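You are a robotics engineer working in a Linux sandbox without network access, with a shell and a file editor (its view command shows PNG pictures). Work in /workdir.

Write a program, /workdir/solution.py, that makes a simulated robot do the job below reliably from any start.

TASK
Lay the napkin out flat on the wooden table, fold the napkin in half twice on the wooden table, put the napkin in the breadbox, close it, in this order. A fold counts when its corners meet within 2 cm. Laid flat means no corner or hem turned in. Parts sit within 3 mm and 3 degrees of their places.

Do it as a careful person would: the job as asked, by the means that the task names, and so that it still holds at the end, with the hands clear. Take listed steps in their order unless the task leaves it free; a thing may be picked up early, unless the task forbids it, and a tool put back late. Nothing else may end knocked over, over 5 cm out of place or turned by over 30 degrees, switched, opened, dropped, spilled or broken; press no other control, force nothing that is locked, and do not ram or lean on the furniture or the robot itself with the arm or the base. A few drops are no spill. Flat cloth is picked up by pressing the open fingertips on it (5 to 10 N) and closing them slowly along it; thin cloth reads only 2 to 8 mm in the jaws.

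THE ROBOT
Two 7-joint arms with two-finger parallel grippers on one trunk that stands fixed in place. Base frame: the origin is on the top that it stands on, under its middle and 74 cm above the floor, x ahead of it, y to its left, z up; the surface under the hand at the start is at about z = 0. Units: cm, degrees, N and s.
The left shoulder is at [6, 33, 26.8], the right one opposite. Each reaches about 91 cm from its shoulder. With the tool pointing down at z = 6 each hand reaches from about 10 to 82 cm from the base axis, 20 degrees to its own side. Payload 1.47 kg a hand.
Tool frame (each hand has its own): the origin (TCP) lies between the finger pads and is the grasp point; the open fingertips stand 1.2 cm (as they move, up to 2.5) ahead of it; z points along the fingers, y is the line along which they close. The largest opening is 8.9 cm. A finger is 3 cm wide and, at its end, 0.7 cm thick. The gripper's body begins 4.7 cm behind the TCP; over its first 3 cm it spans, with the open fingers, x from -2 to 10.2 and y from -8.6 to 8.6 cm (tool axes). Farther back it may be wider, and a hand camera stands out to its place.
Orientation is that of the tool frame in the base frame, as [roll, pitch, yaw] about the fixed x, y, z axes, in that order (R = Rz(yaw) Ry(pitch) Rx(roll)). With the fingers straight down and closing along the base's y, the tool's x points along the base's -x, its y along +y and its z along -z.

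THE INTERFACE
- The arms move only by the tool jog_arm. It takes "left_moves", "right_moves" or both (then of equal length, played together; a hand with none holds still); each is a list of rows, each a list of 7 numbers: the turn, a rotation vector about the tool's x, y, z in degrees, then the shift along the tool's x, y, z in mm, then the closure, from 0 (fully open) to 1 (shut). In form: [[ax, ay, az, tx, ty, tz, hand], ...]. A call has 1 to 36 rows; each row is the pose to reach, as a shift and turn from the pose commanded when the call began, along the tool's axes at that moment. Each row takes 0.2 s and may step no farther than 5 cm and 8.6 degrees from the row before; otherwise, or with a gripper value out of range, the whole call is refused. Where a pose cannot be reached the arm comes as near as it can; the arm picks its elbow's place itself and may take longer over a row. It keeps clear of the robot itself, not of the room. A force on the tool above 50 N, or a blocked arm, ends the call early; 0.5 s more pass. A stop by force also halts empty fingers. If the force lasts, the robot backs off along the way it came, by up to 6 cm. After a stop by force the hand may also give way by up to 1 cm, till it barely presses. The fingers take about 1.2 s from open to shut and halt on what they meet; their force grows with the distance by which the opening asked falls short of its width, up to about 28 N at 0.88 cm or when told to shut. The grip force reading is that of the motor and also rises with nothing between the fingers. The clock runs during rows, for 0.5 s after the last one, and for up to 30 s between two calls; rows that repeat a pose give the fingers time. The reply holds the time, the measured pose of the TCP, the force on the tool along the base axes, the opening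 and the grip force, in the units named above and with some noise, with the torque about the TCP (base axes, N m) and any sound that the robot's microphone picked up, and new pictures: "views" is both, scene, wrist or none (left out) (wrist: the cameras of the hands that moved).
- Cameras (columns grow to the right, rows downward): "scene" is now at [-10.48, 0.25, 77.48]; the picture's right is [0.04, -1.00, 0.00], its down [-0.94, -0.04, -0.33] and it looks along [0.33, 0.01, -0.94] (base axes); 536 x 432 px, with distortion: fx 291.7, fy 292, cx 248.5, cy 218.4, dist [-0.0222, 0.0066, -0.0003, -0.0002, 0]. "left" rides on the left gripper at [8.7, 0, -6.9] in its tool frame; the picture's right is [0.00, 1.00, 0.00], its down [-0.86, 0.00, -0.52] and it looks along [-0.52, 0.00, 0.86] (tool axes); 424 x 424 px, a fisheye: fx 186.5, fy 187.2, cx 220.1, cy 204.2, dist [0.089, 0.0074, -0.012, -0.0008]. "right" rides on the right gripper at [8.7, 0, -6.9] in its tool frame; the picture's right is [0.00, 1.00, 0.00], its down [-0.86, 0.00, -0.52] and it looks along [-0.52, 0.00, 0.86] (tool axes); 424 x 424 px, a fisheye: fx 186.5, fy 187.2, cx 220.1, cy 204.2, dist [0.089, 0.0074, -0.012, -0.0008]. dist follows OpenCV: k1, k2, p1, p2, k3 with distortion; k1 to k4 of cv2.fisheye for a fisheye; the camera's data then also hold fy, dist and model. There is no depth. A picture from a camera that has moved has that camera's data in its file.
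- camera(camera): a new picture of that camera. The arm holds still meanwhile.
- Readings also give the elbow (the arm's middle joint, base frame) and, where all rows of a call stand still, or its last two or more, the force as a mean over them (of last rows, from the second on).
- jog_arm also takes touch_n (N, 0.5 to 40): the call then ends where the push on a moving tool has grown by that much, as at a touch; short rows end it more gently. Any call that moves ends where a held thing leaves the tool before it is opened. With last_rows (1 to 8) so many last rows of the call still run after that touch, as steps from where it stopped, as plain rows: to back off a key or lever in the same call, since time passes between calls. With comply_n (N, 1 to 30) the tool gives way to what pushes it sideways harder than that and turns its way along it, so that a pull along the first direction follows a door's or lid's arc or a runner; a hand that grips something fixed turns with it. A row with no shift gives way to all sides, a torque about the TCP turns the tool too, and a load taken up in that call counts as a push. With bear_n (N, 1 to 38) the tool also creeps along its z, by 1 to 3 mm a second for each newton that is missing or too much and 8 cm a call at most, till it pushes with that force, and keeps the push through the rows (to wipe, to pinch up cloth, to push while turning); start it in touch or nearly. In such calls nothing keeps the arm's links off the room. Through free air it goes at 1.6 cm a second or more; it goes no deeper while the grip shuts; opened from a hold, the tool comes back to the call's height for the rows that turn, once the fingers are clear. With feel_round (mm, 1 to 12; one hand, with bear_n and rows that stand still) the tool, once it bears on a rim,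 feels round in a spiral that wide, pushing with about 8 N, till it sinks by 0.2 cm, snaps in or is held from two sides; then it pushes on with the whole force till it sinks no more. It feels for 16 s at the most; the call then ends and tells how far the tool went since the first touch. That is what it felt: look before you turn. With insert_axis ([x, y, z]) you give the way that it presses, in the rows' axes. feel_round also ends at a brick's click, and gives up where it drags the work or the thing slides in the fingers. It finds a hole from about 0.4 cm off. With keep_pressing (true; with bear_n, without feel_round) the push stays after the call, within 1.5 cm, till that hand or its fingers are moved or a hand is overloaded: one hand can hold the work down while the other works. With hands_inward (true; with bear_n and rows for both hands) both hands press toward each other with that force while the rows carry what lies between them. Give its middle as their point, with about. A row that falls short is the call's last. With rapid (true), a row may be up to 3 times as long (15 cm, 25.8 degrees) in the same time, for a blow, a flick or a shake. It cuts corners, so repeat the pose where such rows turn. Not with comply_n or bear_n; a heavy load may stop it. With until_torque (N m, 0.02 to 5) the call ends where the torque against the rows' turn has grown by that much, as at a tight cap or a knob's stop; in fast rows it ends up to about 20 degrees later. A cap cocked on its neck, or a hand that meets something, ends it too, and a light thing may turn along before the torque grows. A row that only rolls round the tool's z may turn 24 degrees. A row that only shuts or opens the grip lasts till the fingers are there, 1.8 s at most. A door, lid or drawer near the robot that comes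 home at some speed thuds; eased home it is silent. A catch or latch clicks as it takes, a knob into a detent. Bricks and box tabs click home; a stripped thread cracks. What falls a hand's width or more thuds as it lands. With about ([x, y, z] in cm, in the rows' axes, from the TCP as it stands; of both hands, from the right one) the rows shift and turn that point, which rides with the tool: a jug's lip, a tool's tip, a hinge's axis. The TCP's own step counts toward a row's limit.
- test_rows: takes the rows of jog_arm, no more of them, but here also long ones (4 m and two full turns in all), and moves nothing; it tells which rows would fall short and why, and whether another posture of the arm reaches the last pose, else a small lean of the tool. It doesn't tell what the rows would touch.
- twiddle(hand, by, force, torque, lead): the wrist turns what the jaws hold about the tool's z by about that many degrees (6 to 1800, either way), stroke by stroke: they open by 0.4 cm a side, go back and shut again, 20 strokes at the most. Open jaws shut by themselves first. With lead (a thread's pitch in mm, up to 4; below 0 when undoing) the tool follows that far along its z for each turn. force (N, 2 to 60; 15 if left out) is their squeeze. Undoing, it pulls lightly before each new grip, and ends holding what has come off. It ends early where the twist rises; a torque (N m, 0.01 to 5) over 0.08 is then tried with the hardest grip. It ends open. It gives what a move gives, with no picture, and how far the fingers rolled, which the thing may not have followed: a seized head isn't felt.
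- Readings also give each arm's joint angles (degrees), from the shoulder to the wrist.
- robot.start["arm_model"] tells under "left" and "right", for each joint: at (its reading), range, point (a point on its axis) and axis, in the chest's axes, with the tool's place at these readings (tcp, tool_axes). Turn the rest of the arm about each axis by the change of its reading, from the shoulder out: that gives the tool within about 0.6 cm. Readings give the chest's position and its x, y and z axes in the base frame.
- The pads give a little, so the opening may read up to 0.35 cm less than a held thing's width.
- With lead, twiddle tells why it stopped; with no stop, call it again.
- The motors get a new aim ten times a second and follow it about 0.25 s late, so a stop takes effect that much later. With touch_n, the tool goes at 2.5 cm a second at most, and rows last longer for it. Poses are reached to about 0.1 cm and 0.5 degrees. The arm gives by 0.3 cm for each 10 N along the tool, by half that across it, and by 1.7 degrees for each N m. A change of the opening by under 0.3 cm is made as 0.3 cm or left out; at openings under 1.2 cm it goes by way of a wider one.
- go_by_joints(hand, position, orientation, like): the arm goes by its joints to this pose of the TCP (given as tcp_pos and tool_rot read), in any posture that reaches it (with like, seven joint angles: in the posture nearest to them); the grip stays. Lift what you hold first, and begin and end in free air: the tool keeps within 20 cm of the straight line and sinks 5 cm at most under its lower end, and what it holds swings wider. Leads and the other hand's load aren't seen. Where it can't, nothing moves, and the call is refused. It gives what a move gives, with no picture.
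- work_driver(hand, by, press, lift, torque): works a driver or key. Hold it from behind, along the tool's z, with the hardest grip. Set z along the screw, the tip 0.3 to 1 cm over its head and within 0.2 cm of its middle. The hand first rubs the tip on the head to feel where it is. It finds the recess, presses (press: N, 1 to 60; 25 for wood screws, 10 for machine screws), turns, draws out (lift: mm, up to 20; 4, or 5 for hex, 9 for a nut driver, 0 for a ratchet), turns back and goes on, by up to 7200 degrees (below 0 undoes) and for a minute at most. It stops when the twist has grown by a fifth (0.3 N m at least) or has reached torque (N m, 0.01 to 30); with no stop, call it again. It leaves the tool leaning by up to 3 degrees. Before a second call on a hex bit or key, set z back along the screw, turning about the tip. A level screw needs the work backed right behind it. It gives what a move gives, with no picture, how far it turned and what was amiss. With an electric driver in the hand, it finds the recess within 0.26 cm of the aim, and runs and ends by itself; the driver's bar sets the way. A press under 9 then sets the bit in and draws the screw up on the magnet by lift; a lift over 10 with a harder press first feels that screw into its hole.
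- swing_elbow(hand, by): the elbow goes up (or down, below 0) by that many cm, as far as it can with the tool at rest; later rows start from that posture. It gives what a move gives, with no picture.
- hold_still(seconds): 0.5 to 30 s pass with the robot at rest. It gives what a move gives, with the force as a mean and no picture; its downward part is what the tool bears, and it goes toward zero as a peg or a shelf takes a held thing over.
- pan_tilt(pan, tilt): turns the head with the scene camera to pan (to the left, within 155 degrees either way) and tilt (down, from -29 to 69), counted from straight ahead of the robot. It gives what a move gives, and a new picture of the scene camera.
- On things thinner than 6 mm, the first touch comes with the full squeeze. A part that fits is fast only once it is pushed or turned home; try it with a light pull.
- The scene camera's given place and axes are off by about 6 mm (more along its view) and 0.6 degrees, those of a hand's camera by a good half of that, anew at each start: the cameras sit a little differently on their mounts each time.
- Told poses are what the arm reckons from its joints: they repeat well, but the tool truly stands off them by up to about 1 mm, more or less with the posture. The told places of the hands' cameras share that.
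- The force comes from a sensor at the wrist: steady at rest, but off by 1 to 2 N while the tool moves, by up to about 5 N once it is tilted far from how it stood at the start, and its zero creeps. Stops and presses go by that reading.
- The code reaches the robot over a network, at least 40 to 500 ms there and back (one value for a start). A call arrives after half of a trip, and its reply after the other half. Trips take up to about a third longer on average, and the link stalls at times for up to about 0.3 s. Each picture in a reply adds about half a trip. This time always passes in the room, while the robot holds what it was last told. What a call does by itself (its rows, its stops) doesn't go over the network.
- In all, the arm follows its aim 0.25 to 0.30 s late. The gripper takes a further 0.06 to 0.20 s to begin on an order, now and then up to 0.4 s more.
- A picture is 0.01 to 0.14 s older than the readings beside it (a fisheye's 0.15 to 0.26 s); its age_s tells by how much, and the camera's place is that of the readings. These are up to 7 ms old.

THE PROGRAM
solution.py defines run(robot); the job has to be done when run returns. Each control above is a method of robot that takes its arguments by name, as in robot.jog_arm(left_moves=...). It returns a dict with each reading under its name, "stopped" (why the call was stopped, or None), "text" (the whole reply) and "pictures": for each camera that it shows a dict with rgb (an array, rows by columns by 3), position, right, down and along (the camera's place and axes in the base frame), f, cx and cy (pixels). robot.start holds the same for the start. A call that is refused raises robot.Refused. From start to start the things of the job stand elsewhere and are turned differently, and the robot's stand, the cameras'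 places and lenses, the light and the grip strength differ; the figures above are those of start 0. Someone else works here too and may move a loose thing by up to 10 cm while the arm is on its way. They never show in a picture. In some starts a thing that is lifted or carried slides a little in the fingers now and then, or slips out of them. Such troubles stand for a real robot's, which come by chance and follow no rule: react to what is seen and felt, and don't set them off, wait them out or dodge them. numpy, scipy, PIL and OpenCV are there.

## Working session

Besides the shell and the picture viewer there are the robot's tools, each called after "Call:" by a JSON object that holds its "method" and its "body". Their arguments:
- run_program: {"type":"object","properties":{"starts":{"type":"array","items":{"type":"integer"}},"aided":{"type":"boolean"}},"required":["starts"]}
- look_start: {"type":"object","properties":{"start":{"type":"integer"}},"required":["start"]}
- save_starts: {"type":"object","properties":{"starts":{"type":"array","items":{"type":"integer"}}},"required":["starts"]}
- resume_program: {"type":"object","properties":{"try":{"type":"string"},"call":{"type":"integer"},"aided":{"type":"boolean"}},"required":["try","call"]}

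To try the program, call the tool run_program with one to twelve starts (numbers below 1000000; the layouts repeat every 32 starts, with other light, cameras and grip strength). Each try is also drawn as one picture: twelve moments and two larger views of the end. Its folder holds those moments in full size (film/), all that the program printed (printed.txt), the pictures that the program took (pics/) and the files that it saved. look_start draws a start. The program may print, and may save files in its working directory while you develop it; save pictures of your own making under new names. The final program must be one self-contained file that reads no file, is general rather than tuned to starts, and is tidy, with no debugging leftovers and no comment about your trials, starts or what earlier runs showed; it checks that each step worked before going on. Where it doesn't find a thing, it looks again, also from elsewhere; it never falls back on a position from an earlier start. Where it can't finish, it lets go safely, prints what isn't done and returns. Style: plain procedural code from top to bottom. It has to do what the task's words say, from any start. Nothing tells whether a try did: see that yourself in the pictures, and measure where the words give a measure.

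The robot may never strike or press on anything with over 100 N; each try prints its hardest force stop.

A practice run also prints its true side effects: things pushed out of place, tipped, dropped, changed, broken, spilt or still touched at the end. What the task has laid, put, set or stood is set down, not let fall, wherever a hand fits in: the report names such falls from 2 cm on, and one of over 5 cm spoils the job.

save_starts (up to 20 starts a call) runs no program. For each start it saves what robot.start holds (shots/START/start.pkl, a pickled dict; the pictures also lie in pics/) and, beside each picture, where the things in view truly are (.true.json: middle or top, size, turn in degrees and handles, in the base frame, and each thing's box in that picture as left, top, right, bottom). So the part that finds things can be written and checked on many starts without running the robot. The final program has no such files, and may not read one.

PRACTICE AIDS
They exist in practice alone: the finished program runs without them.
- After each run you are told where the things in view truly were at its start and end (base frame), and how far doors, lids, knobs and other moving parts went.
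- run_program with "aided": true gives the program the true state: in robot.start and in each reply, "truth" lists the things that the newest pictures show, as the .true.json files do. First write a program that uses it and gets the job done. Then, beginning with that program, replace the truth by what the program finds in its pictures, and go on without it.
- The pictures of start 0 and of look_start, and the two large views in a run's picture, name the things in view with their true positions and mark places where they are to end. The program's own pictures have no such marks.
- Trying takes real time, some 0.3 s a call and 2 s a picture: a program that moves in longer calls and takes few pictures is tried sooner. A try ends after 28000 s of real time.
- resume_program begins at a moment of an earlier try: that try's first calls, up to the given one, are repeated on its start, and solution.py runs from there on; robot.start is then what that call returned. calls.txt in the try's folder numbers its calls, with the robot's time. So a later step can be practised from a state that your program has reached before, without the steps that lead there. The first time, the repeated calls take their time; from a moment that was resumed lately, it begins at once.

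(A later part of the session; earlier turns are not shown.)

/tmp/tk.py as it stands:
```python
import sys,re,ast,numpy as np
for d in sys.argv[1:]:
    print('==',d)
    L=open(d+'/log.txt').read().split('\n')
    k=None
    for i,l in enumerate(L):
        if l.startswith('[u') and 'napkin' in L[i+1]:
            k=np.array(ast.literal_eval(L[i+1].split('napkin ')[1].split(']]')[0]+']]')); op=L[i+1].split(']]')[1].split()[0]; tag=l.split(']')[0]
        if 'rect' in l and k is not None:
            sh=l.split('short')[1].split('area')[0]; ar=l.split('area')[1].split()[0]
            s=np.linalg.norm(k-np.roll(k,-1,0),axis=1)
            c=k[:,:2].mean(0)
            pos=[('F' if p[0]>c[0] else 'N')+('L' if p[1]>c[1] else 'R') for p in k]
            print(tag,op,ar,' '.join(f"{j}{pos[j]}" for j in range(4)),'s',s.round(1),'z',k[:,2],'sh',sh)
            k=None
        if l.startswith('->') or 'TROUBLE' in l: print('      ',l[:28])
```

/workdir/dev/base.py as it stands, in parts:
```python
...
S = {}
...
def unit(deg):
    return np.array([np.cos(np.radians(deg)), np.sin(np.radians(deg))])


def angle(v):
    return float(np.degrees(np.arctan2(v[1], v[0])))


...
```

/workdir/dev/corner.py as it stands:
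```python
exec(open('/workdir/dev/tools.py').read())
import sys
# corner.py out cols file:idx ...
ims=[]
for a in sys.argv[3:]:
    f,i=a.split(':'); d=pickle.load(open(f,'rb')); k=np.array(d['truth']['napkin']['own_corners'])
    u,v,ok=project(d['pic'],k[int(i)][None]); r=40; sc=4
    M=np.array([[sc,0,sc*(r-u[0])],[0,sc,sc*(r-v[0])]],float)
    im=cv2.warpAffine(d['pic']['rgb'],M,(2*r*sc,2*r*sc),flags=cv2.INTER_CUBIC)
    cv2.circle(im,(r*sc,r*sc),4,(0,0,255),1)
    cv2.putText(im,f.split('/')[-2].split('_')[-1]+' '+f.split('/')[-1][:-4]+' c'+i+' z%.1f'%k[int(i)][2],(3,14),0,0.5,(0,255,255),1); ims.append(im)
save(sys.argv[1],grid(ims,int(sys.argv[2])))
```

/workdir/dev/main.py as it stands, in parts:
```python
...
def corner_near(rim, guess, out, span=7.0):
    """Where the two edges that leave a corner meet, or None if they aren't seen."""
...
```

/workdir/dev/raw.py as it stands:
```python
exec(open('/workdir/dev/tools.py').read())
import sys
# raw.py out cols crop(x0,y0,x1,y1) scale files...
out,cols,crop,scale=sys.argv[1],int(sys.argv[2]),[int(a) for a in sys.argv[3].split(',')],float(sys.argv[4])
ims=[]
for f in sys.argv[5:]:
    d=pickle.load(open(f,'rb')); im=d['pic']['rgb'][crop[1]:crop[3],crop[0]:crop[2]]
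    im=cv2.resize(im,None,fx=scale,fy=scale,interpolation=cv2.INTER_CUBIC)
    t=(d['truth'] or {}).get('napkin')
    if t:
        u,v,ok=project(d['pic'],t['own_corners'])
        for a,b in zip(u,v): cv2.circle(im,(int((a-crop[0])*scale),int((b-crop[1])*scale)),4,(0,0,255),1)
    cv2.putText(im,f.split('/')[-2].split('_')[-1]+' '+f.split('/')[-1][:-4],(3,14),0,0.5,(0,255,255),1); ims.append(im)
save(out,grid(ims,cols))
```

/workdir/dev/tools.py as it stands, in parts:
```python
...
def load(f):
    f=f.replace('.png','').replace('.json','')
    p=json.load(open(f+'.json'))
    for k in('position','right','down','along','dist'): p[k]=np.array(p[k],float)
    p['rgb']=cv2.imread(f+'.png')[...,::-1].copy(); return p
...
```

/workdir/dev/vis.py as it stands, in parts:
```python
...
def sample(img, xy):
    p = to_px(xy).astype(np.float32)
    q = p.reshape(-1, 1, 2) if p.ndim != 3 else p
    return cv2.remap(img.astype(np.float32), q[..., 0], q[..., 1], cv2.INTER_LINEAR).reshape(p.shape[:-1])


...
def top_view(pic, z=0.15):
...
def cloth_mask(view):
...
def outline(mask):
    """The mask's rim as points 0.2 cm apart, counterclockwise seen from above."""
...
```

```bash
cd /workdir/runs; python /tmp/tk.py 048_start1 048_start3 048_start5 048_start10 048_start28 | cut -c1-150
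```

```text
== 048_start1
[u01 0.25 303 0NL 1FL 2FR 3NR s [ 9.8 12.4 19.5 12.1] z [0.1 1.  0.1 0.1] sh  [1.  2.1 1.7 2.8] 
       -> drape [27.5 52. ] 12
[u02 0.38 433 0FL 1FL 2NR 3FL s [13.7 26.7 23.9 16.7] z [1.2 0.2 0.2 1.9] sh  [1.7 7.8 0.7 3.5] 
       -> spread 0.7 -1 {'right': (
[u03 0.82 977 0FL 1NL 2NR 3FR s [23.9 26.5 29.4 33.8] z [0.6 0.1 3.  0.1] sh  [-0.1  3.2 -0.2  0.5] 
       -> spread 1.18 1 {'right': (
[u04 0.96 1134 0FL 1NL 2NR 3FR s [32.4 31.9 34.  33.9] z [0.1 0.1 1.1 0.1] sh  [-0.1  1.   0.7  0.3] 
[u05 0.98 1148 0FL 1NL 2NR 3FR s [32.6 32.3 34.3 34.1] z [0.1 0.1 0.9 0.1] sh  [0.1 1.  0.7 0.1] 
[u06 0.98 1151 0FL 1NL 2NR 3FR s [32.8 32.6 34.3 34.1] z [0.1 0.1 1.1 0.1] sh  [-0.   1.1  0.6  0.4] 
       -> open [135] {'left': (arra
[u07 0.98 1130 0FR 1FL 2NL 3NR s [33.6 33.5 33.1 33.2] z [0.1 0.1 0.6 0.1] sh  [0.2 1.2 0.4 0.5] 
          TROUBLE: a hand could not
[u09 0.26 308 0FR 1FL 2NL 3NR s [0.5 1.2 0.7 1.6] z [0.3 0.1 0.1 0.1] sh  [0.9 0.7 0.5 0. ] 
       -> drape [51.7  2.5] -32
[u10 0.27 322 0FL 1FR 2NR 3FL s [11.4  6.   8.1  2.5] z [0.1 0.1 0.1 0.1] sh  [ 0.6  1.9 -0.6  1.7] 
       -> drape [42.  15.4] 24
          TROUBLE: the napkin would
== 048_start3
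[u01 0.24 292 0NL 1FL 2FR 3NR s [13.5 16.6 11.  11.9] z [0.1 0.7 0.1 0.1] sh  [-0.1  1.9  5.7  0.8] 
       -> drape [19.8 73.6] 21
[u02 0.51 613 0NL 1NR 2FL 3FL s [23.3 24.2 14.1 16.9] z [0.7 0.8 1.8 0.1] sh  [ 3.3 10.5  1.1  2.3] 
       -> long way {'right': (array
[u03 0.42 518 0FL 1NR 2FL 3NL s [27.7 31.3 19.8 25.4] z [0.1 1.8 0.1 0.1] sh  [12.5 -1.4 -1.5 13.4] 
       -> spread 0.69 1 {'right': (
[u04 0.65 764 0FL 1FR 2NR 3NL s [25.5 22.6 22.5 31.7] z [0.1 0.3 0.1 1.3] sh  [ 0.3  0.2  1.6 -1.7] 
       -> spread 0.79 -1 {'right': 
[u05 0.69 821 0FL 1FR 2NR 3NL s [23.1 24.6 22.7 33.6] z [0.1 1.4 0.1 0.1] sh  [0.1 0.8 1.6 1. ] 
       -> spread 0.9 1 {'right': (a
          TROUBLE: a pinch came up 
[u06 0.69 823 0FL 1FR 2NR 3NL s [22.9 24.  22.7 34. ] z [0.1 0.3 0.1 0.1] sh  [0.2 0.8 1.2 0.2] 
       -> spread 0.86 1 {'right': (
[u07 0.74 867 0FL 1FR 2NR 3NL s [27.5 26.5 30.3 27.9] z [0.3 3.8 0.5 0.1] sh  [4.2 0.8 0.5 2.3] 
       -> spread 0.91 -1 {'right': 
[u08 0.9 1057 0FL 1FR 2NR 3NL s [32.8 29.  30.5 32. ] z [0.2 0.9 0.5 0.1] sh  [0.4 1.9 1.  0.4] 
       -> open [135] {'left': (arra
[u09 0.88 1063 0FR 1NR 2NL 3FL s [33.8 25.9 31.5 34. ] z [0.3 0.1 0.8 0.1] sh  [0.9 1.6 0.4 0.2] 
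       -> spread 1.14 1 {'right': (
[u10 0.96 1134 0FR 1NR 2NL 3FL s [33.7 33.5 31.2 31.9] z [0.2 0.2 0.6 0.1] sh  [ 2.   1.2  0.7 -0.2] 
       -> open [45] {'left': (array
          TROUBLE: the napkin would
== 048_start5
[u01 0.29 345 0NL 1FL 2FR 3NR s [ 8.  16.6 21.5 13. ] z [0.1 0.5 0.1 0.1] sh  [7.1 1.6 1.6 3.1] 
       -> drape [23.3 49.4] 8
[u02 0.36 438 0FL 1NL 2NR 3FR s [21.8 14.  23.9 12.4] z [0.2 0.1 1.5 0.1] sh  [ 8.3  0.3  3.6 -3.5] 
       -> long way {'right': (array
[u03 0.43 462 0NL 1FR 2NR 3FL s [33.2 17.  25.5 17. ] z [0.1 1.3 1.3 0.3] sh  [ 5.3  2.3 -2.1  5.8] 
       -> spread 0.88 1 {'right': (
[u04 0.86 974 0FL 1FR 2NR 3NL s [26.9 31.4 31.1 23.7] z [-0.6  0.2  0.1  0.1] sh  [ 1.2  1.5  0.6 -0.2] 
       -> spread 1.05 -1 {'right': 
          TROUBLE: a pinch came up 
[u05 0.85 950 0FL 1FR 2NR 3NL s [26.9 31.5 29.5 23. ] z [-0.6  0.2  0.1  0.1] sh  [ 1.2  3.2  0.7 -0.1] 
       -> spread 0.96 -1 {'right': 
          TROUBLE: a pinch came up 
[u06 0.85 939 0FL 1FR 2NR 3NL s [27.4 32.  28.7 22.8] z [-0.7  0.3  0.1  0.1] sh  [1.1 3.3 1.2 0.3] 
       -> spread 0.98 -1 {'right': 
          TROUBLE: a pinch came up 
[u07 0.84 931 0FL 1FR 2NR 3NL s [27.5 30.8 28.7 22.8] z [-0.7  0.2  0.1  0.1] sh  [1.1 3.  1.1 0.1] 
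       -> spread 0.89 -1 {'right': 
[u08 0.98 1141 0FR 1NR 2NL 3FL s [34.  33.7 32.5 33.6] z [0.1 0.2 0.1 0.1] sh  [0.5 1.2 0.2 0.3] 
          TROUBLE: the napkin was l
[u10 0.45 516 0NR 1FR 2FL 3NL s [ 1.4 30.1  1.  30. ] z [0.1 0.1 0.1 0.3] sh  [0.7 0.8 0.5 1. ] 
       -> spread 1.09 -1 {'right': 
[u11 0.45 526 0NR 1FR 2FL 3FL s [ 5.5 31.   2.1 34. ] z [0.1 0.1 0.2 0.4] sh  [0.6 1.3 2.1 0.9] 
       -> drape [33.2 14.4] -55
          TROUBLE: the napkin would
== 048_start10
[u01 0.23 262 0NL 1FL 2FR 3NR s [ 9.1 12.2 17.1 12.1] z [0.1 1.2 0.1 0.1] sh  [ 4.   0.9 -0.2  1.3] 
       -> drape [23.2 49. ] -3
[u02 0.44 514 0FR 1NL 2NR 3FR s [22.8 20.8 18.2 17.2] z [0.1 0.1 0.1 0.1] sh  [9.5 8.7 1.5 2.5] 
       -> spread 0.77 -1 {'right': 
[u03 0.79 932 0FL 1NL 2NR 3FR s [31.  20.  32.5 26.3] z [0.1 0.1 1.3 0.3] sh  [0.3 1.6 1.2 0.1] 
       -> spread 1.16 -1 {'right': 
[u04 0.75 907 0FR 1FL 2NL 3NR s [25.8 19.7 31.8 28.5] z [0.1 0.1 2.6 0.3] sh  [ 1.   4.5 -0.2  0.3] 
       -> drape [57.4 15.6] -32
[u05 0.35 403 0NR 1FL 2FR 3FL s [33.6 13.2 15.2 30.1] z [0.1 0.8 1.3 0.4] sh  [ 1.6  8.4 -0.8  1.5] 
       -> spread 0.91 -1 {'right': 
[u06 0.54 632 0NR 1FR 2NL 3FL s [32.2 25.7 14.5 22. ] z [0.1 0.2 1.6 0.1] sh  [ 0.6 15.6  1.5  0.8] 
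       -> spread 0.91 1 {'right': (
[u07 0.79 900 0FR 1FL 2NL 3NR s [32.4 31.1 29.4 25.1] z [0.1 0.2 0.1 1.2] sh  [ 1.4  0.4  0.4 -0.6] 
       -> spread 1.17 -1 {'right': 
          TROUBLE: a pinch came up 
[u08 0.78 894 0FR 1FL 2NL 3NR s [32.4 30.5 28.9 25.6] z [0.1 0.2 0.1 0.5] sh  [ 1.4  1.2  0.9 -0.5] 
       -> spread 0.99 -1 {'right': 
[u09 0.91 1071 0FR 1FL 2NL 3NR s [34.  34.  26.4 30.2] z [0.1 0.1 0.1 0.1] sh  [0.9 0.3 6.4 0.2] 
       -> open [-135] {'left': (arr
[u10 0.88 1037 0NR 1FR 2FL 3NL s [32.2 33.7 28.8 31.3] z [0.1 0.1 0.1 0.9] sh  [0.3 1.  0.3 0.7] 
       -> spread 1.19 1 {'right': (
          TROUBLE: the napkin would
== 048_start28
[u01 0.2 252 0NL 1FL 2FR 3NR s [ 9.1 12.3 15.5 13. ] z [0.1 0.6 0.1 0.1] sh  [2.  1.5 0.8 1.8] 
       -> drape [25.7 50.6] -56
[u02 0.27 308 0FL 1FL 2NR 3NR s [10.5 19.6 12.8 17.6] z [0.2 0.1 0.7 0.1] sh  [ 5.6  0.6  1.6 -0. ] 
       -> drape [49.2 20.1] 28
          TROUBLE: a pinch came up 
[u03 0.27 304 0FL 1FL 2NR 3NR s [ 9.5 19.5 12.7 16.5] z [0.1 0.1 0.3 0.1] sh  [5.2 0.7 1.8 0.2] 
       -> drape [48.1 19.4] 30
[u04 0.35 394 0NR 1NR 2FL 3FL s [20.6 19.9 10.7 27.3] z [1.5 0.1 0.1 0.6] sh  [ 6.4  3.9  7.7 -0.3] 
       -> spread 1.04 -1 {'right': 
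          TROUBLE: a pinch came up 
[u05 0.35 390 0NR 1NR 2FL 3FL s [19.8 20.  10.7 26.7] z [0.4 0.1 0.1 0.6] sh  [ 6.6 -0.5  7.3 -0.4] 
       -> spread 1.03 -1 {'right': 
[u06 0.66 785 0NR 1FR 2FL 3NL s [19.2 34.1 19.9 26.7] z [1.5 0.1 0.1 1.5] sh  [ 0.3  0.8 -1.1  0.5] 
       -> spread 1.18 1 {'right': (
[u07 0.94 1095 0NR 1FR 2FL 3NL s [31.2 33.3 32.9 32.3] z [0.1 0.1 0.1 0.3] sh  [-0.3  0.4  2.2  0.2] 
       -> open [-135] {'left': (arr
[u08 0.97 1144 0NL 1NR 2FR 3FL s [32.4 34.3 33.9 34. ] z [0.3 0.1 0.3 0.3] sh  [0.1 0.9 0.1 0.1] 
          TROUBLE: the folded napki
          TROUBLE: the folded napki
          TROUBLE: the folded napki
          TROUBLE: the folded napki
          TROUBLE: the folded napki
          TROUBLE: the folded napki
          TROUBLE: the folded napki
```

```bash
cd /workdir; python dev/raw.py /tmp/a.png 4 60,10,380,330 1.1 runs/048_start3/k*_u0{4,5,7,8,9}.pkl runs/048_start3/k*_u10.pkl runs/048_start10/k*_u0{3,4,7,9}.pkl runs/048_start10/k*_u10.pkl runs/048_start5/k*_u0{4,6}.pkl runs/048_start28/k*_u0{2,4,6}.pkl
```

```text
(no output)
```

View /tmp/a.png

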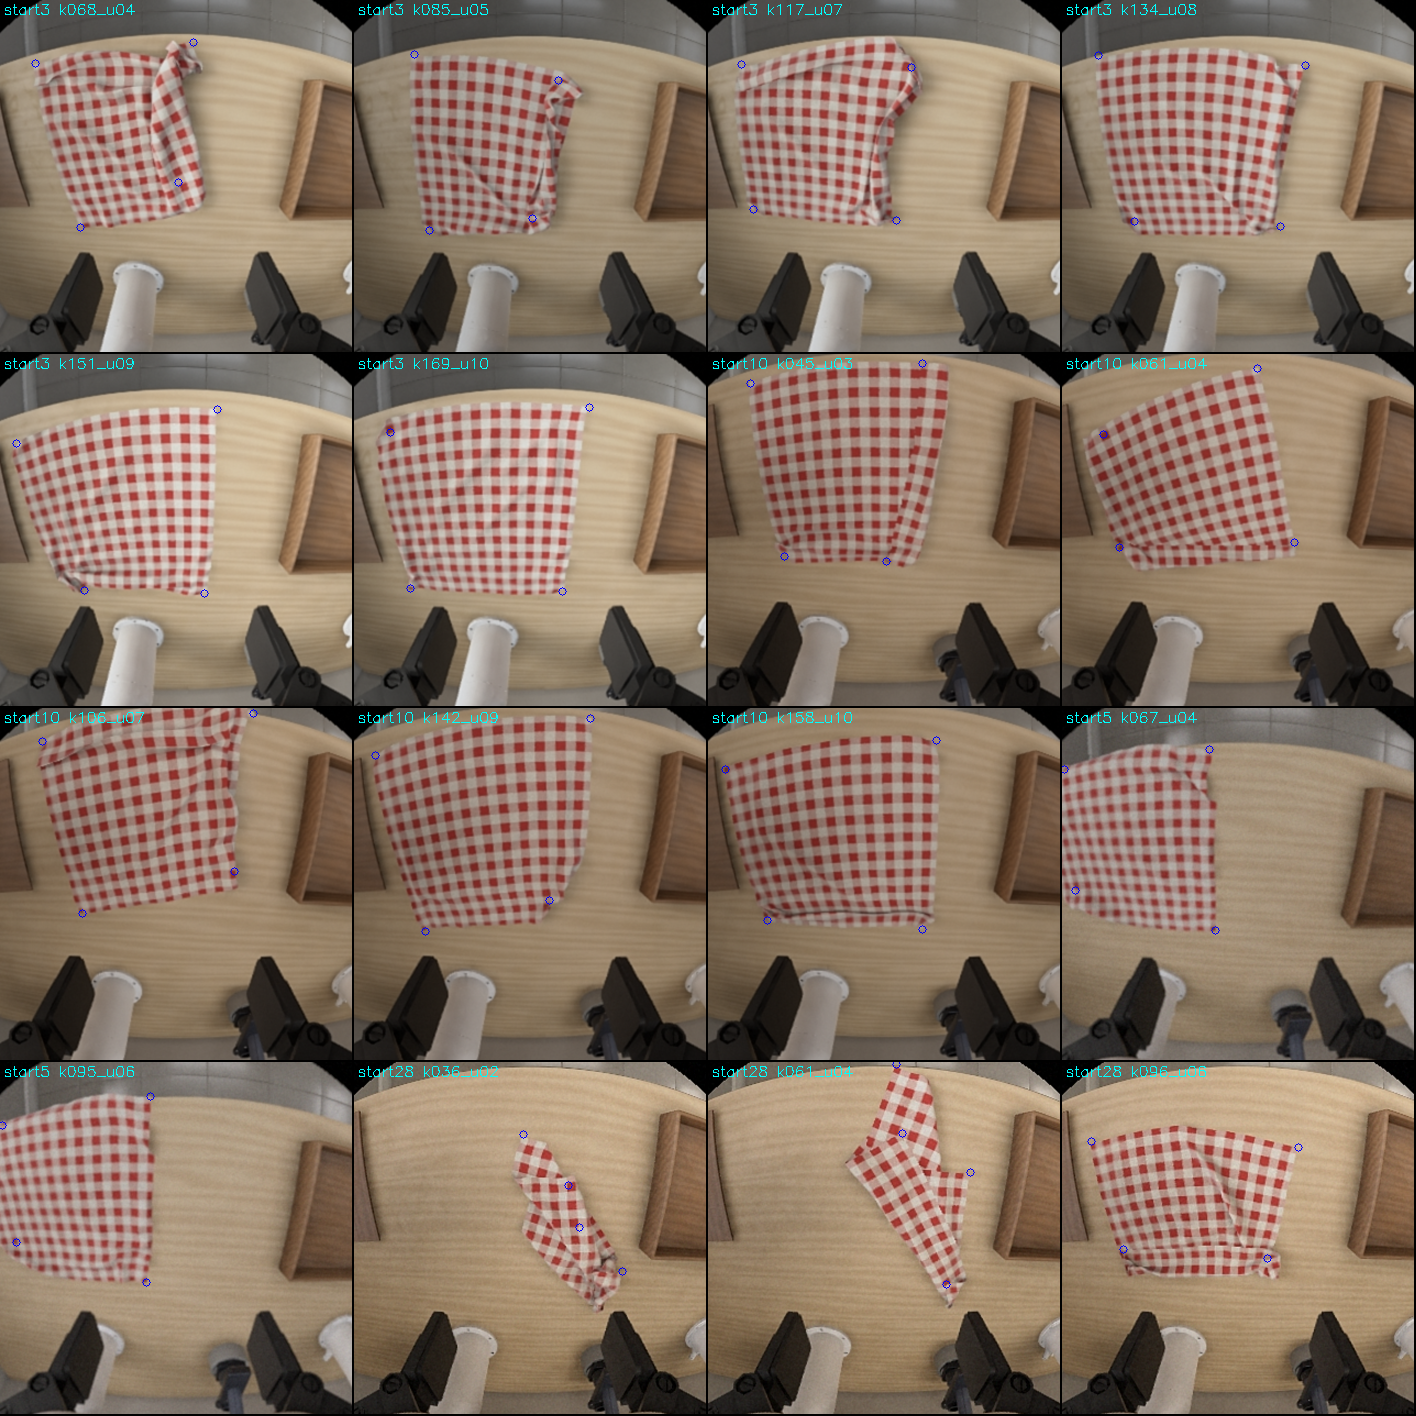

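```bash
cd /workdir/runs; for s in 3 5 10 28; do echo "== $s"; grep -B11 "came up empty" 048_start$s/log.txt | grep -vE "hem\?|rect|napkin|^\[u" | sed -E 's/moment=.*grip_w/w/; s/elbow.*//' | cut -c1-170; done
```

```text
== 3
-> spread 0.9 1 {'right': (array([48.60207778, 15.90162485]), 291.2631701076791), 'left': (array([53.87314641, 42.82074335]), 42.52533008268924)}
     press right 0.53 z 2.65 left -0.34 z 2.54
     press right -0.24 z 2.67 left 0.23 z 2.53
[pinch] call=92 t=214.1 real=920
     right [47.  20.4  2.7 20.8  0.2 -1. ] force=[0.6, -0.6, 7.5] width=0.0 
     left [ 50.7  39.8   2.6 -47.2  -0.3   0.3] force=[1.7, 1.1, 7.6] width=0.11 
   TROUBLE: a pinch came up empty
== 5
-> spread 1.05 -1 {'right': (array([22.9070194 , 18.04230317]), 226.69325628327482), 'left': (array([28.84241485, 50.26970068]), 136.24468848209239)}
     press right -0.15 z 2.55 left 0.19 z 2.58
[pinch] call=73 t=159.2 real=747
     right [ 26.   21.5   2.5 -43.   -0.    0.1] force=[-0.9, -1.9, 7.2] width=0.0 
     left [32.3 47.2  2.7 46.2 -0.4 -0.2] force=[-1.4, 1.9, 8.3] width=0.4 
   TROUBLE: a pinch came up empty
--
-> spread 0.96 -1 {'right': (array([53.72696844, 17.73811452]), -50.853946728523866), 'left': (array([23.17890913, 18.56413561]), 212.60966040222044)}
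     press right 0.21 z 2.62 left -0.16 z 2.58
[pinch] call=87 t=188.6 real=837
     right [51.1 21.4  2.7 39.1 -3.4 -2.9] force=[0.9, -1.4, 6.8] width=0.2 
     left [ 27.2  21.    2.6 -57.3  -0.3   0.1] force=[-3.1, -0.8, 13.9] width=0.0 
   TROUBLE: a pinch came up empty
--
-> spread 0.98 -1 {'right': (array([54.79612953, 17.90711452]), -34.72459034601485), 'left': (array([24.4256677 , 20.09971615]), -151.94651839346162)}
     press right 0.44 z 2.60 left -0.38 z 2.58
[pinch] call=101 t=217.2 real=910
     right [51.2 20.7  2.7 55.  -2.6 -3.2] force=[1.7, -1.1, 7.9] width=0.52 
     left [ 28.7  22.2   2.6 -61.8  -0.    0.2] force=[-1.7, -0.3, 7.9] width=0.08 
   TROUBLE: a pinch came up empty
== 10
-> spread 1.17 -1 {'right': (array([31.8775876 ,  8.12752348]), 240.2999799385875), 'left': (array([26.947717  , 37.18839523]), 138.83243652616375)}
     press right -0.39 z 2.61 left 0.85 z 2.58
     press right -0.16 z 2.61 left -1.28 z 2.58
     press right -0.08 z 2.61 left 0.34 z 2.57
[pinch] call=114 t=275.1 real=1264
     right [ 34.3  12.4   2.6 -30.    0.2   0.5] force=[-1.1, -1.0, 7.5] width=0.67 
     left [30.7 34.2  2.6 49.1 -0.3 -0.2] force=[-1.8, 1.1, 10.4] width=0.06 
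   TROUBLE: a pinch came up empty
== 28
-> drape [49.2 20.1] 28
     press left -1.01 z 2.54
     press left -0.63 z 2.53
     press left 0.74 z 2.53
     press left 0.07 z 2.52
[pinch] call=44 t=85.2 real=443
     left [ 44.5  17.4   2.6 -61.5   0.4   0.1] force=[1.5, 0.0, 7.4] width=0.0 
   TROUBLE: a pinch came up empty
--
-> spread 1.04 -1 {'right': (array([18.5584952 ,  4.67335864]), -166.1622183462509), 'left': (array([45.75365684, 25.48456036]), 79.15189045406933)}
     press right 1.05 z 2.69 left -1.31 z 2.64
     press right -0.13 z 2.69 left -0.91 z 2.64
     press right -0.08 z 2.69 left -0.13 z 2.63
[pinch] call=69 t=137.4 real=673
     right [ 23.1   5.9   2.8 -76.   -1.3  -0.5] force=[-2.1, -0.8, 8.1] width=0.55 
     left [ 45.1  20.9   2.7 -10.8  -0.2   2.8] force=[0.4, 2.3, 7.5] width=0.0 
   TROUBLE: a pinch came up empty
```

```bash
cd /workdir; python dev/raw.py /tmp/a.png 4 30,30,400,350 0.95 runs/048_start28/k*_{Ap,Ah,Aend,Bp,Bh,Bd,Bend}.pkl runs/048_start28/k19?_c*.pkl runs/048_start28/k200_Cp.pkl runs/048_start1/k*_{Ap,Aend,Bp,Bd,Bend}.pkl runs/048_start1/k201*.pkl; sed -n '/^DONE 2/,/Cp call 215/p' runs/048_start28/log.txt | grep -v SHORT | cut -c1-200
```

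```text
DONE 2
   spots {'left': array([55.59026604, 19.1496495 ]), 'right': array([42.08249625, 19.03482394])} 0.5
     press left 0.48 z 2.50 right 0.29 z 2.39
     press left -0.12 z 2.49 right 0.33 z 2.39
[ridge] call=171 t=376.7 real=1548
     left [55.8 19.   2.8  0.4  7.2 -0. ] force=[1.0, -0.7, 7.6] moment=[-0.06, -0.03, 0.0] grip_width=2.96 elbow=[25.01, 29.7, 49.49]
     right [ 42.3  19.3   2.7 180.7  -0.7  -0.1] force=[0.7, 0.7, 8.0] moment=[0.01, 0.0, 0.0] grip_width=3.0 elbow=[20.49, -12.99, 43.41]
     press left -0.18 z 1.61 right 0.16 z 1.48
  == Bg call 175 w 8.77 8.7 k0 [56.8 35.1  0.1] rel0 [[0.8, -31.5, 0.0], [-0.7, -32.8, 0.3], [-0.6, -1.2, 0.4]] top 2.6 max 32.8
[ridge] call=176 t=395.1 real=1664
     left [55.6 19.1  2.8  0.3  7.4 -0.4] force=[-0.3, 1.0, 6.6] moment=[-0.02, -0.03, 0.03] grip_width=0.3 elbow=[25.01, 29.7, 49.5]
     right [ 42.2  19.4   2.7 180.8  -0.5  -0.6] force=[-0.4, 0.8, 8.8] moment=[0.07, 0.01, 0.0] grip_width=0.67 elbow=[20.61, -13.21, 43.49]
  == Bp call 177 w 0.3 0.67 k0 [57.  31.4  0.1] rel0 [[1.0, -24.3, 0.0], [-0.3, -24.9, 0.2], [-0.5, -1.1, 0.4]] top 4.8 max 24.9
  == Bh call 179 w 0.3 0.22 k0 [51.2 25.6  0.9] rel0 [[1.3, -2.0, -0.2], [-0.2, -2.9, -0.2], [-0.1, 0.3, 1.9]] top 18.0 max 3.8
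  == Bd call 181 w 0.3 0.22 k0 [50.4 20.2  0.1] rel0 [[1.3, -2.2, 0.0], [0.0, -3.3, 0.0], [0.1, -1.3, 0.8]] top 5.3 max 3.3
[Bend] call=188 t=415.2 real=1770
     napkin [[48.3, 19.8, 0.1], [49.9, 17.8, 0.1], [48.8, 16.7, 0.1], [48.5, 18.6, 0.9]] 0.24 2.9 apart [1.5 1.6 1.8 2.1 2.6 3.1]
   rect {45: [49.1, 20.4], 135: [31.2, 16.2], -135: [35.4, 0.5], -45: [52.6, 3.9]} yaw 13 sides [18.3 16.2 17.6 16.9] short [0.9 0.5 1.1 0.8] area 290 dent 0.9
DONE 3
  == Cp call 200 w 0.41 0.0 k0 [48.1 20.1  0.1] rel0 [[1.6, -2.0, 0.0], [0.5, -3.2, 0.0], [0.2, -1.3, 0.8]] top 2.9 max 3.2
   TROUBLE: the folded napkin's edge was missed
[again] call=207 t=455.1 real=1854
     napkin [[48.6, 20.2, 0.2], [50.1, 18.1, 0.1], [48.9, 17.0, 0.1], [48.9, 18.9, 0.9]] 0.24 2.9 apart [1.5 1.6 1.6 2.1 2.6 3.2]
   rect {45: [49.4, 20.8], 135: [31.8, 17.4], -135: [34.9, 1.8], -45: [52.1, 4.0]} yaw 10 sides [17.9 15.9 17.4 17. ] short [0.9 1.2 1.8 0.6] area 277 dent 1.4
DONE 3
  == Cp call 215 w 0.44 0.0 k0 [48.7 20.3  0.1] rel0 [[1.4, -2.1, 0.0], [0.3, -3.1, 0.1], [0.3, -1.4, 0.8]] top 2.9 max 3.1
```

View /tmp/a.png

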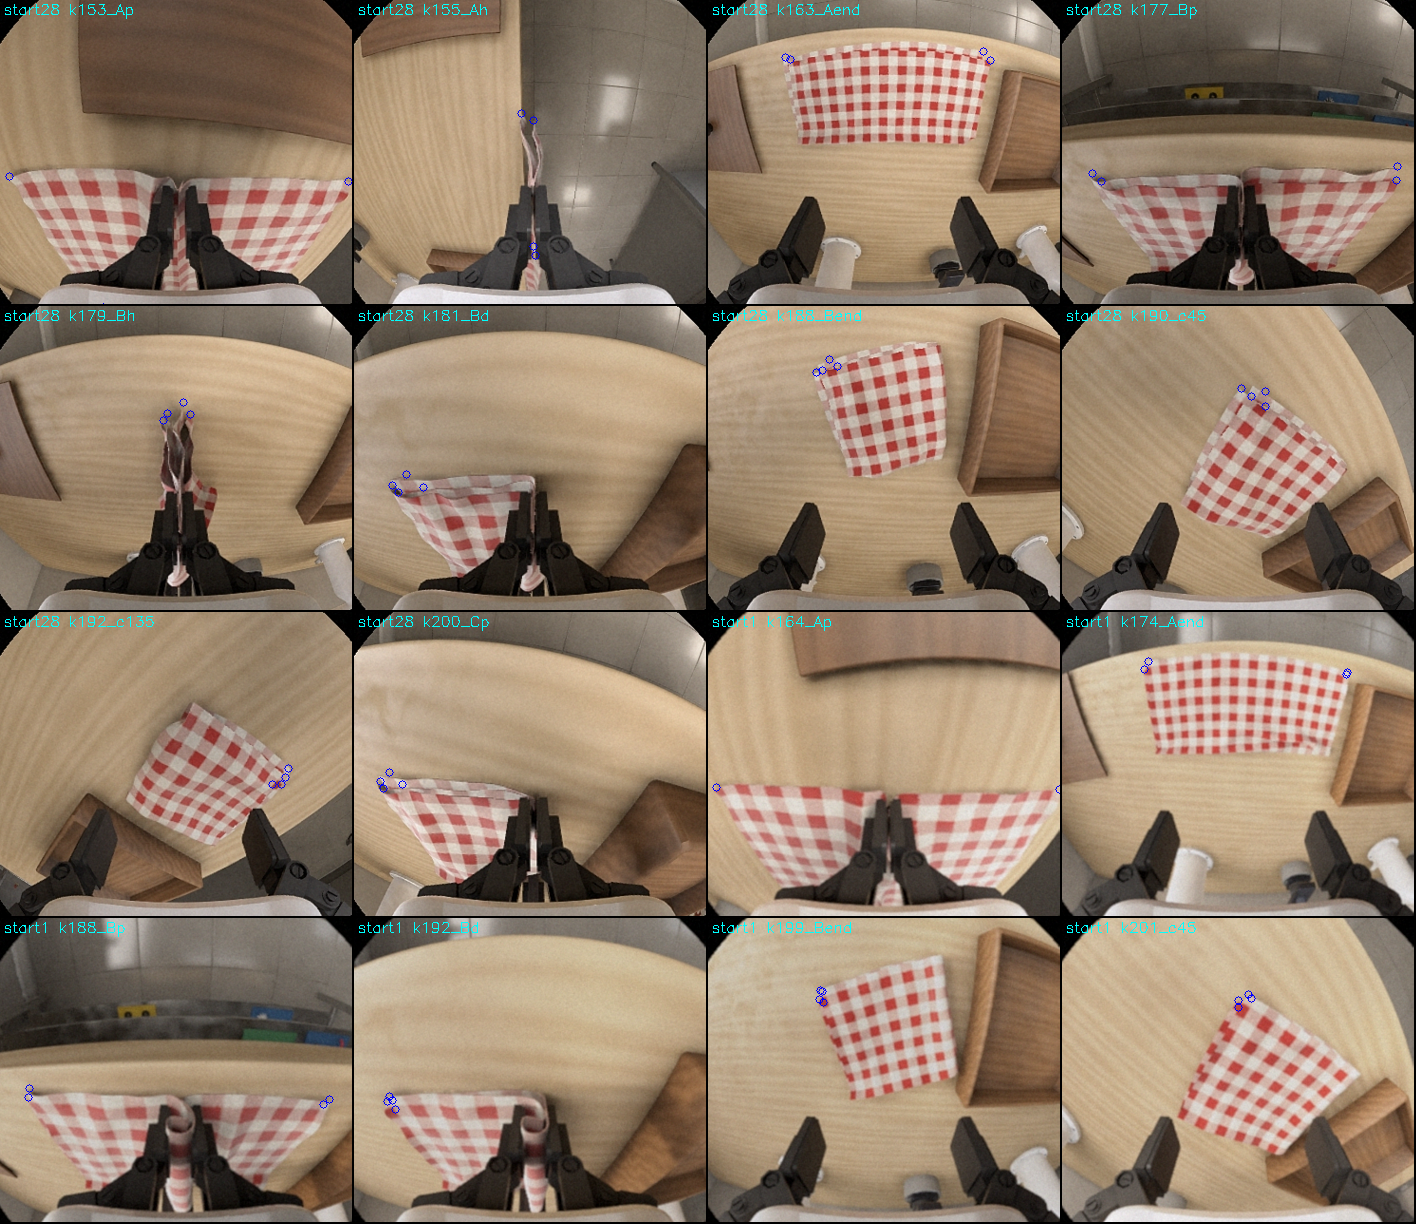

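```bash
cat > /tmp/mc.py <<'E'
import numpy as np
r=np.random.default_rng(0)
def P(se,sk,sm,d,sh=0.3,sc=0.2,n=20000):
    eL,eR=r.normal(0,se,(2,n)); s=r.normal(0,sh,n)+0.55*(eR-eL); k=r.normal(0,sk,n); m=r.normal(0,sm,n); d=r.normal(d,0.3,n)
    p=np.array([[eR/2,-(s+d)/2],[-eR/2,(s+d)/2],[k+eL/2,m-(d-s)/2],[k-eL/2,m+(d-s)/2]])+r.normal(0,sc,(4,2,n))
    D=np.linalg.norm(p[:,None]-p[None],axis=2).max((0,1)); D=np.hypot(D,0.3)
    return round((D<2).mean(),2), round((D<2.5).mean(),2)
for a in [(0.85,0.7,0.6,0.6),(0.5,0.7,0.6,0.6),(0.85,0.4,0.6,0.6),(0.85,0.7,0.35,0.6),(0.85,0.7,0.6,0.2),(0.5,0.4,0.6,0.6),(0.5,0.4,0.4,0.6),(0.5,0.4,0.4,0.3),(0.35,0.4,0.4,0.6)]: print(a,P(*a))
E
python /tmp/mc.py; cd /workdir; python dev/corner.py /tmp/a.png 5 $(for f in runs/048_start1/k{064,083,091,111,118}_c*.pkl; do echo $f:1; done; for f in runs/048_start1/k{143,150}_c*.pkl runs/048_start5/k1{30,37}_c*.pkl; do echo $f:2; done; for f in runs/048_start28/k13{1,8}_c*.pkl; do echo $f:0; done)
```

```text
(0.85, 0.7, 0.6, 0.6) (np.float64(0.59), np.float64(0.83))
(0.5, 0.7, 0.6, 0.6) (np.float64(0.77), np.float64(0.95))
(0.85, 0.4, 0.6, 0.6) (np.float64(0.67), np.float64(0.88))
(0.85, 0.7, 0.35, 0.6) (np.float64(0.65), np.float64(0.87))
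(0.85, 0.7, 0.6, 0.2) (np.float64(0.67), np.float64(0.88))
(0.5, 0.4, 0.6, 0.6) (np.float64(0.85), np.float64(0.97))
(0.5, 0.4, 0.4, 0.6) (np.float64(0.91), np.float64(0.99))
(0.5, 0.4, 0.4, 0.3) (np.float64(0.95), np.float64(0.99))
(0.35, 0.4, 0.4, 0.6) (np.float64(0.94), np.float64(1.0))
```

View /tmp/a.png

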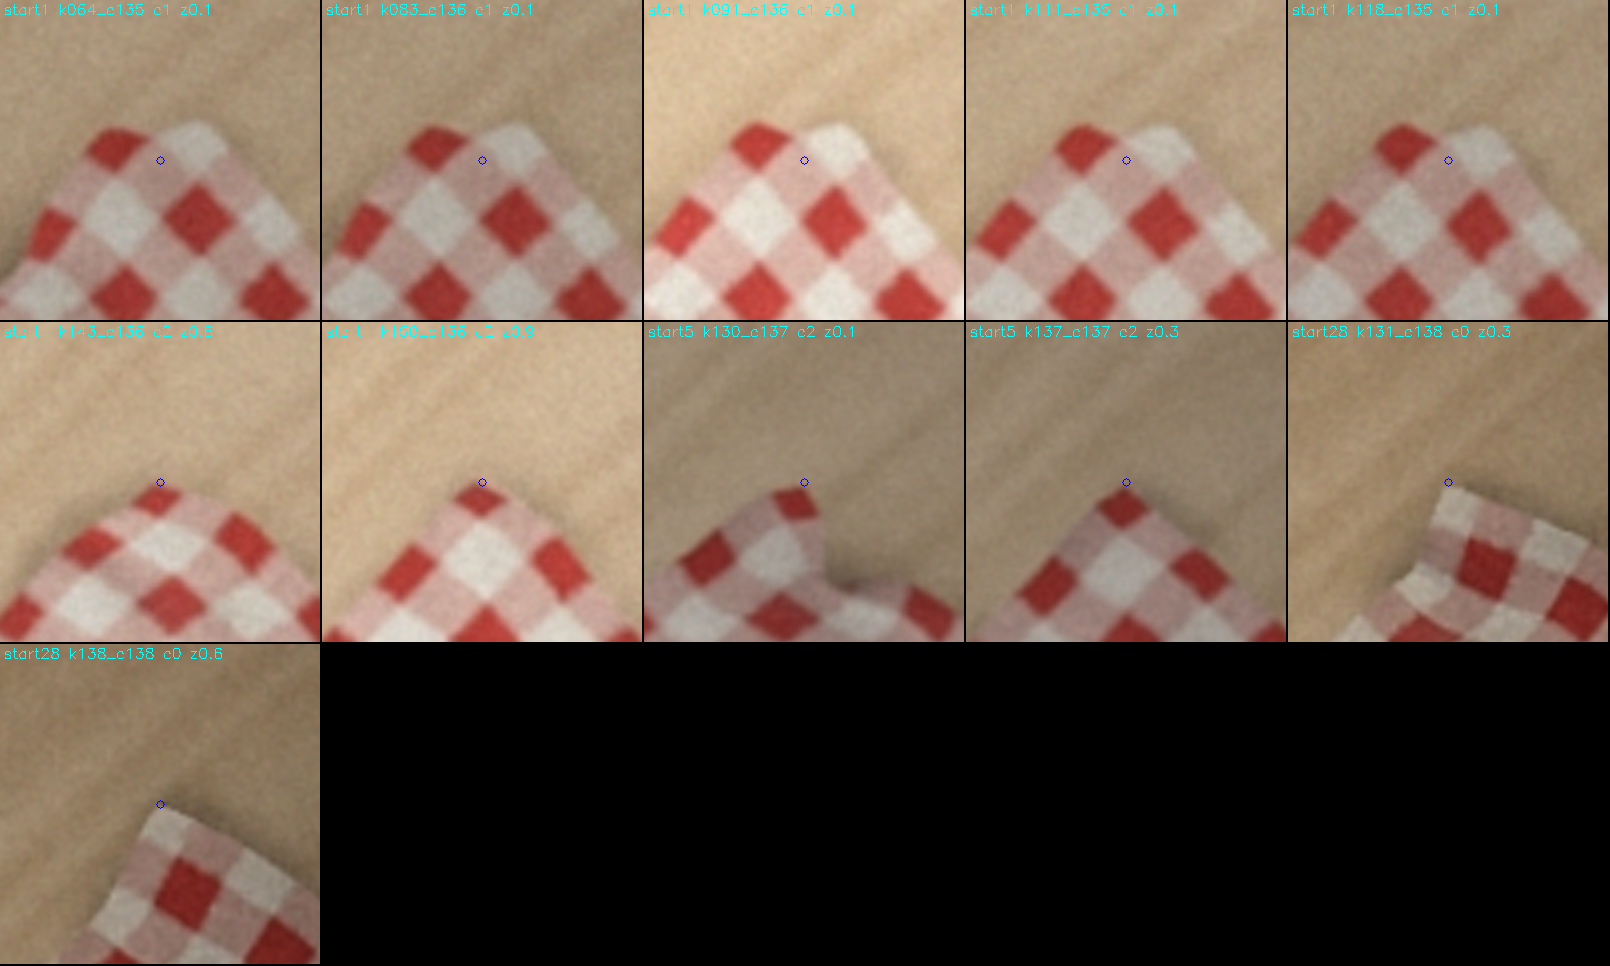

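```bash
cd /workdir; cat dev/tools.py; cat > /tmp/bl.py <<'E'
exec(open('/workdir/dev/tools.py').read())
import glob
for f in sorted(glob.glob('runs/04[5-8]*/k*_c[-0-9]*.pkl')):
    d=pickle.load(open(f,'rb')); S.update(d['S']); q=d['hands']['left']; out=q[3]
    k=np.array(d['truth']['napkin']['own_corners'])
    if d['truth']['napkin']['lies_open']<0.9: continue
    v=top_view(d['pic'],0.1); rim=outline(cloth_mask(v))
    c=q[:2]+8*unit(out); i=np.argmin(np.linalg.norm(k[:,:2]-c,axis=1))
    for _ in range(2):
        b=corner_near(rim,c,out,8); c=c if b is None else b
    near=rim[np.linalg.norm(rim-c,axis=1)<7]
    a=near@unit(out); t=near@unit(out+90)
    w=[np.ptp(t[a>a.max()-dd]) for dd in (0.4,0.7,1.0,1.5)]
    print(f[5:-4].ljust(26),i,'z',k[i,2],'true short %.2f'%((c-k[i,:2])@unit(out)),'short %.2f'%(c@unit(out)-a.max()),'w',np.round(w,1))
E
python /tmp/bl.py
```

```text
import json,pickle,glob,os
exec(open('/workdir/dev/base.py').read()); exec(open('/workdir/dev/vis.py').read()); exec(open('/workdir/dev/vbox.py').read())
def load(f):
    f=f.replace('.png','').replace('.json','')
    p=json.load(open(f+'.json'))
    for k in('position','right','down','along','dist'): p[k]=np.array(p[k],float)
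    p['rgb']=cv2.imread(f+'.png')[...,::-1].copy(); return p
def save(f,im): cv2.imwrite(f,np.ascontiguousarray(im[...,::-1]) if im.ndim==3 else im)
def grid(ims,cols):
    H=max(a.shape[0] for a in ims);W=max(a.shape[1] for a in ims)
    ims=[np.pad(a,((0,H-a.shape[0]+2),(0,W-a.shape[1]+2),(0,0))) for a in ims]
    while len(ims)%cols: ims.append(np.zeros_like(ims[0]))
    return np.vstack([np.hstack(ims[i:i+cols]) for i in range(0,len(ims),cols)])
def draw(view,mask,pts=(),pad=6,scale=2,centre=None,half=None,label=''):
    im=np.clip(view['rgb'],0,255).astype(np.uint8); im[~view['ok']]//=3
    o=outline(mask)
    if centre is None:
        if len(o)==0: return np.zeros((50,50,3),np.uint8)
        centre=(o.max(0)+o.min(0))/2; half=half or (o.max(0)-o.min(0)).max()/2+pad
    a=to_px(np.array(centre)+half).astype(int).clip(0); b=to_px(np.array(centre)-half).astype(int)
    im=cv2.resize(im[a[1]:b[1],a[0]:b[0]],None,fx=scale,fy=scale,interpolation=cv2.INTER_CUBIC)
    f=lambda p:tuple(((to_px(p)-a+0.5)*scale-0.5).round().astype(int).tolist())
    for p in o[::2]: cv2.circle(im,f(p),0,(0,255,0),-1)
    for p,txt,col in pts:
        cv2.circle(im,f(p),4,col,1); cv2.putText(im,txt,tuple(np.add(f(p),(5,-3)).tolist()),0,0.45,col,1)
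    cv2.putText(im,label,(3,14),0,0.5,(0,255,255),1)
    return imTraceback (most recent call last):
  File "/tmp/bl.py", line 10, in <module>
    b=corner_near(rim,c,out,8); c=c if b is None else b
      ^^^^^^^^^^^
NameError: name 'corner_near' is not defined
```

```bash
cd /workdir; cat > /tmp/ph.py <<'E'
exec(open('/workdir/dev/tools.py').read())
import glob
for f in ['runs/048_start1/k141_u07.pkl','runs/048_start5/k128_u08.pkl','runs/048_start28/k129_u08.pkl','runs/048_start1/k109_u06.pkl']+glob.glob('runs/047_start0/k*_u0*.pkl'):
    d=pickle.load(open(f,'rb')); S.update(d['S'])
    k=np.array(d['truth']['napkin']['own_corners'])[:,:2]
    v=top_view(d['pic'],0.1)
    s=np.linspace(0,1,344)
    U,V=np.meshgrid(s,s,indexing='ij')
    p=((1-U)*(1-V))[...,None]*k[0]+(U*(1-V))[...,None]*k[1]+(U*V)[...,None]*k[2]+((1-U)*V)[...,None]*k[3]
    im=sample(v['red'],p)
    res=[]
    for prof in (im[30:-30,30:-30].mean(1),im[30:-30,30:-30].mean(0)):
        x=s[30:-30]-0.5; ns=np.arange(11,13.5,0.01)
        F=np.exp(-2j*np.pi*ns[:,None]*x)@((prof-prof.mean())*np.hanning(len(x)))
        j=abs(F).argmax(); res+=[round(ns[j],2),round(-np.angle(F[j])/2/np.pi,3)]
    print(f,res)
E
python /tmp/ph.py
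```

```text
runs/048_start1/k141_u07.pkl [np.float64(11.2), np.float64(-0.049), np.float64(11.33), np.float64(-0.221)]
runs/048_start5/k128_u08.pkl [np.float64(11.12), np.float64(-0.151), np.float64(11.3), np.float64(-0.13)]
runs/048_start28/k129_u08.pkl [np.float64(11.09), np.float64(0.406), np.float64(11.49), np.float64(-0.312)]
runs/048_start1/k109_u06.pkl [np.float64(11.22), np.float64(-0.099), np.float64(11.19), np.float64(-0.361)]
runs/047_start0/k141_u08.pkl [np.float64(11.0), np.float64(0.219), np.float64(11.0), np.float64(0.153)]
runs/047_start0/k100_u03.pkl [np.float64(11.0), np.float64(0.366), np.float64(11.0), np.float64(-0.195)]
runs/047_start0/k002_u01.pkl [np.float64(11.4), np.float64(-0.199), np.float64(11.41), np.float64(-0.284)]
runs/047_start0/k085_u02.pkl [np.float64(11.0), np.float64(0.103), np.float64(11.0), np.float64(-0.263)]
runs/047_start0/k110_u05.pkl [np.float64(11.0), np.float64(0.486), np.float64(11.0), np.float64(-0.215)]
runs/047_start0/k105_u04.pkl [np.float64(11.0), np.float64(-0.389), np.float64(12.05), np.float64(0.246)]
runs/047_start0/k150_u09.pkl [np.float64(11.0), np.float64(0.235), np.float64(11.0), np.float64(0.2)]
runs/047_start0/k121_u07.pkl [np.float64(11.0), np.float64(-0.346), np.float64(11.0), np.float64(-0.216)]
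runs/047_start0/k116_u06.pkl [np.float64(11.81), np.float64(0.282), np.float64(11.0), np.float64(-0.217)]
```

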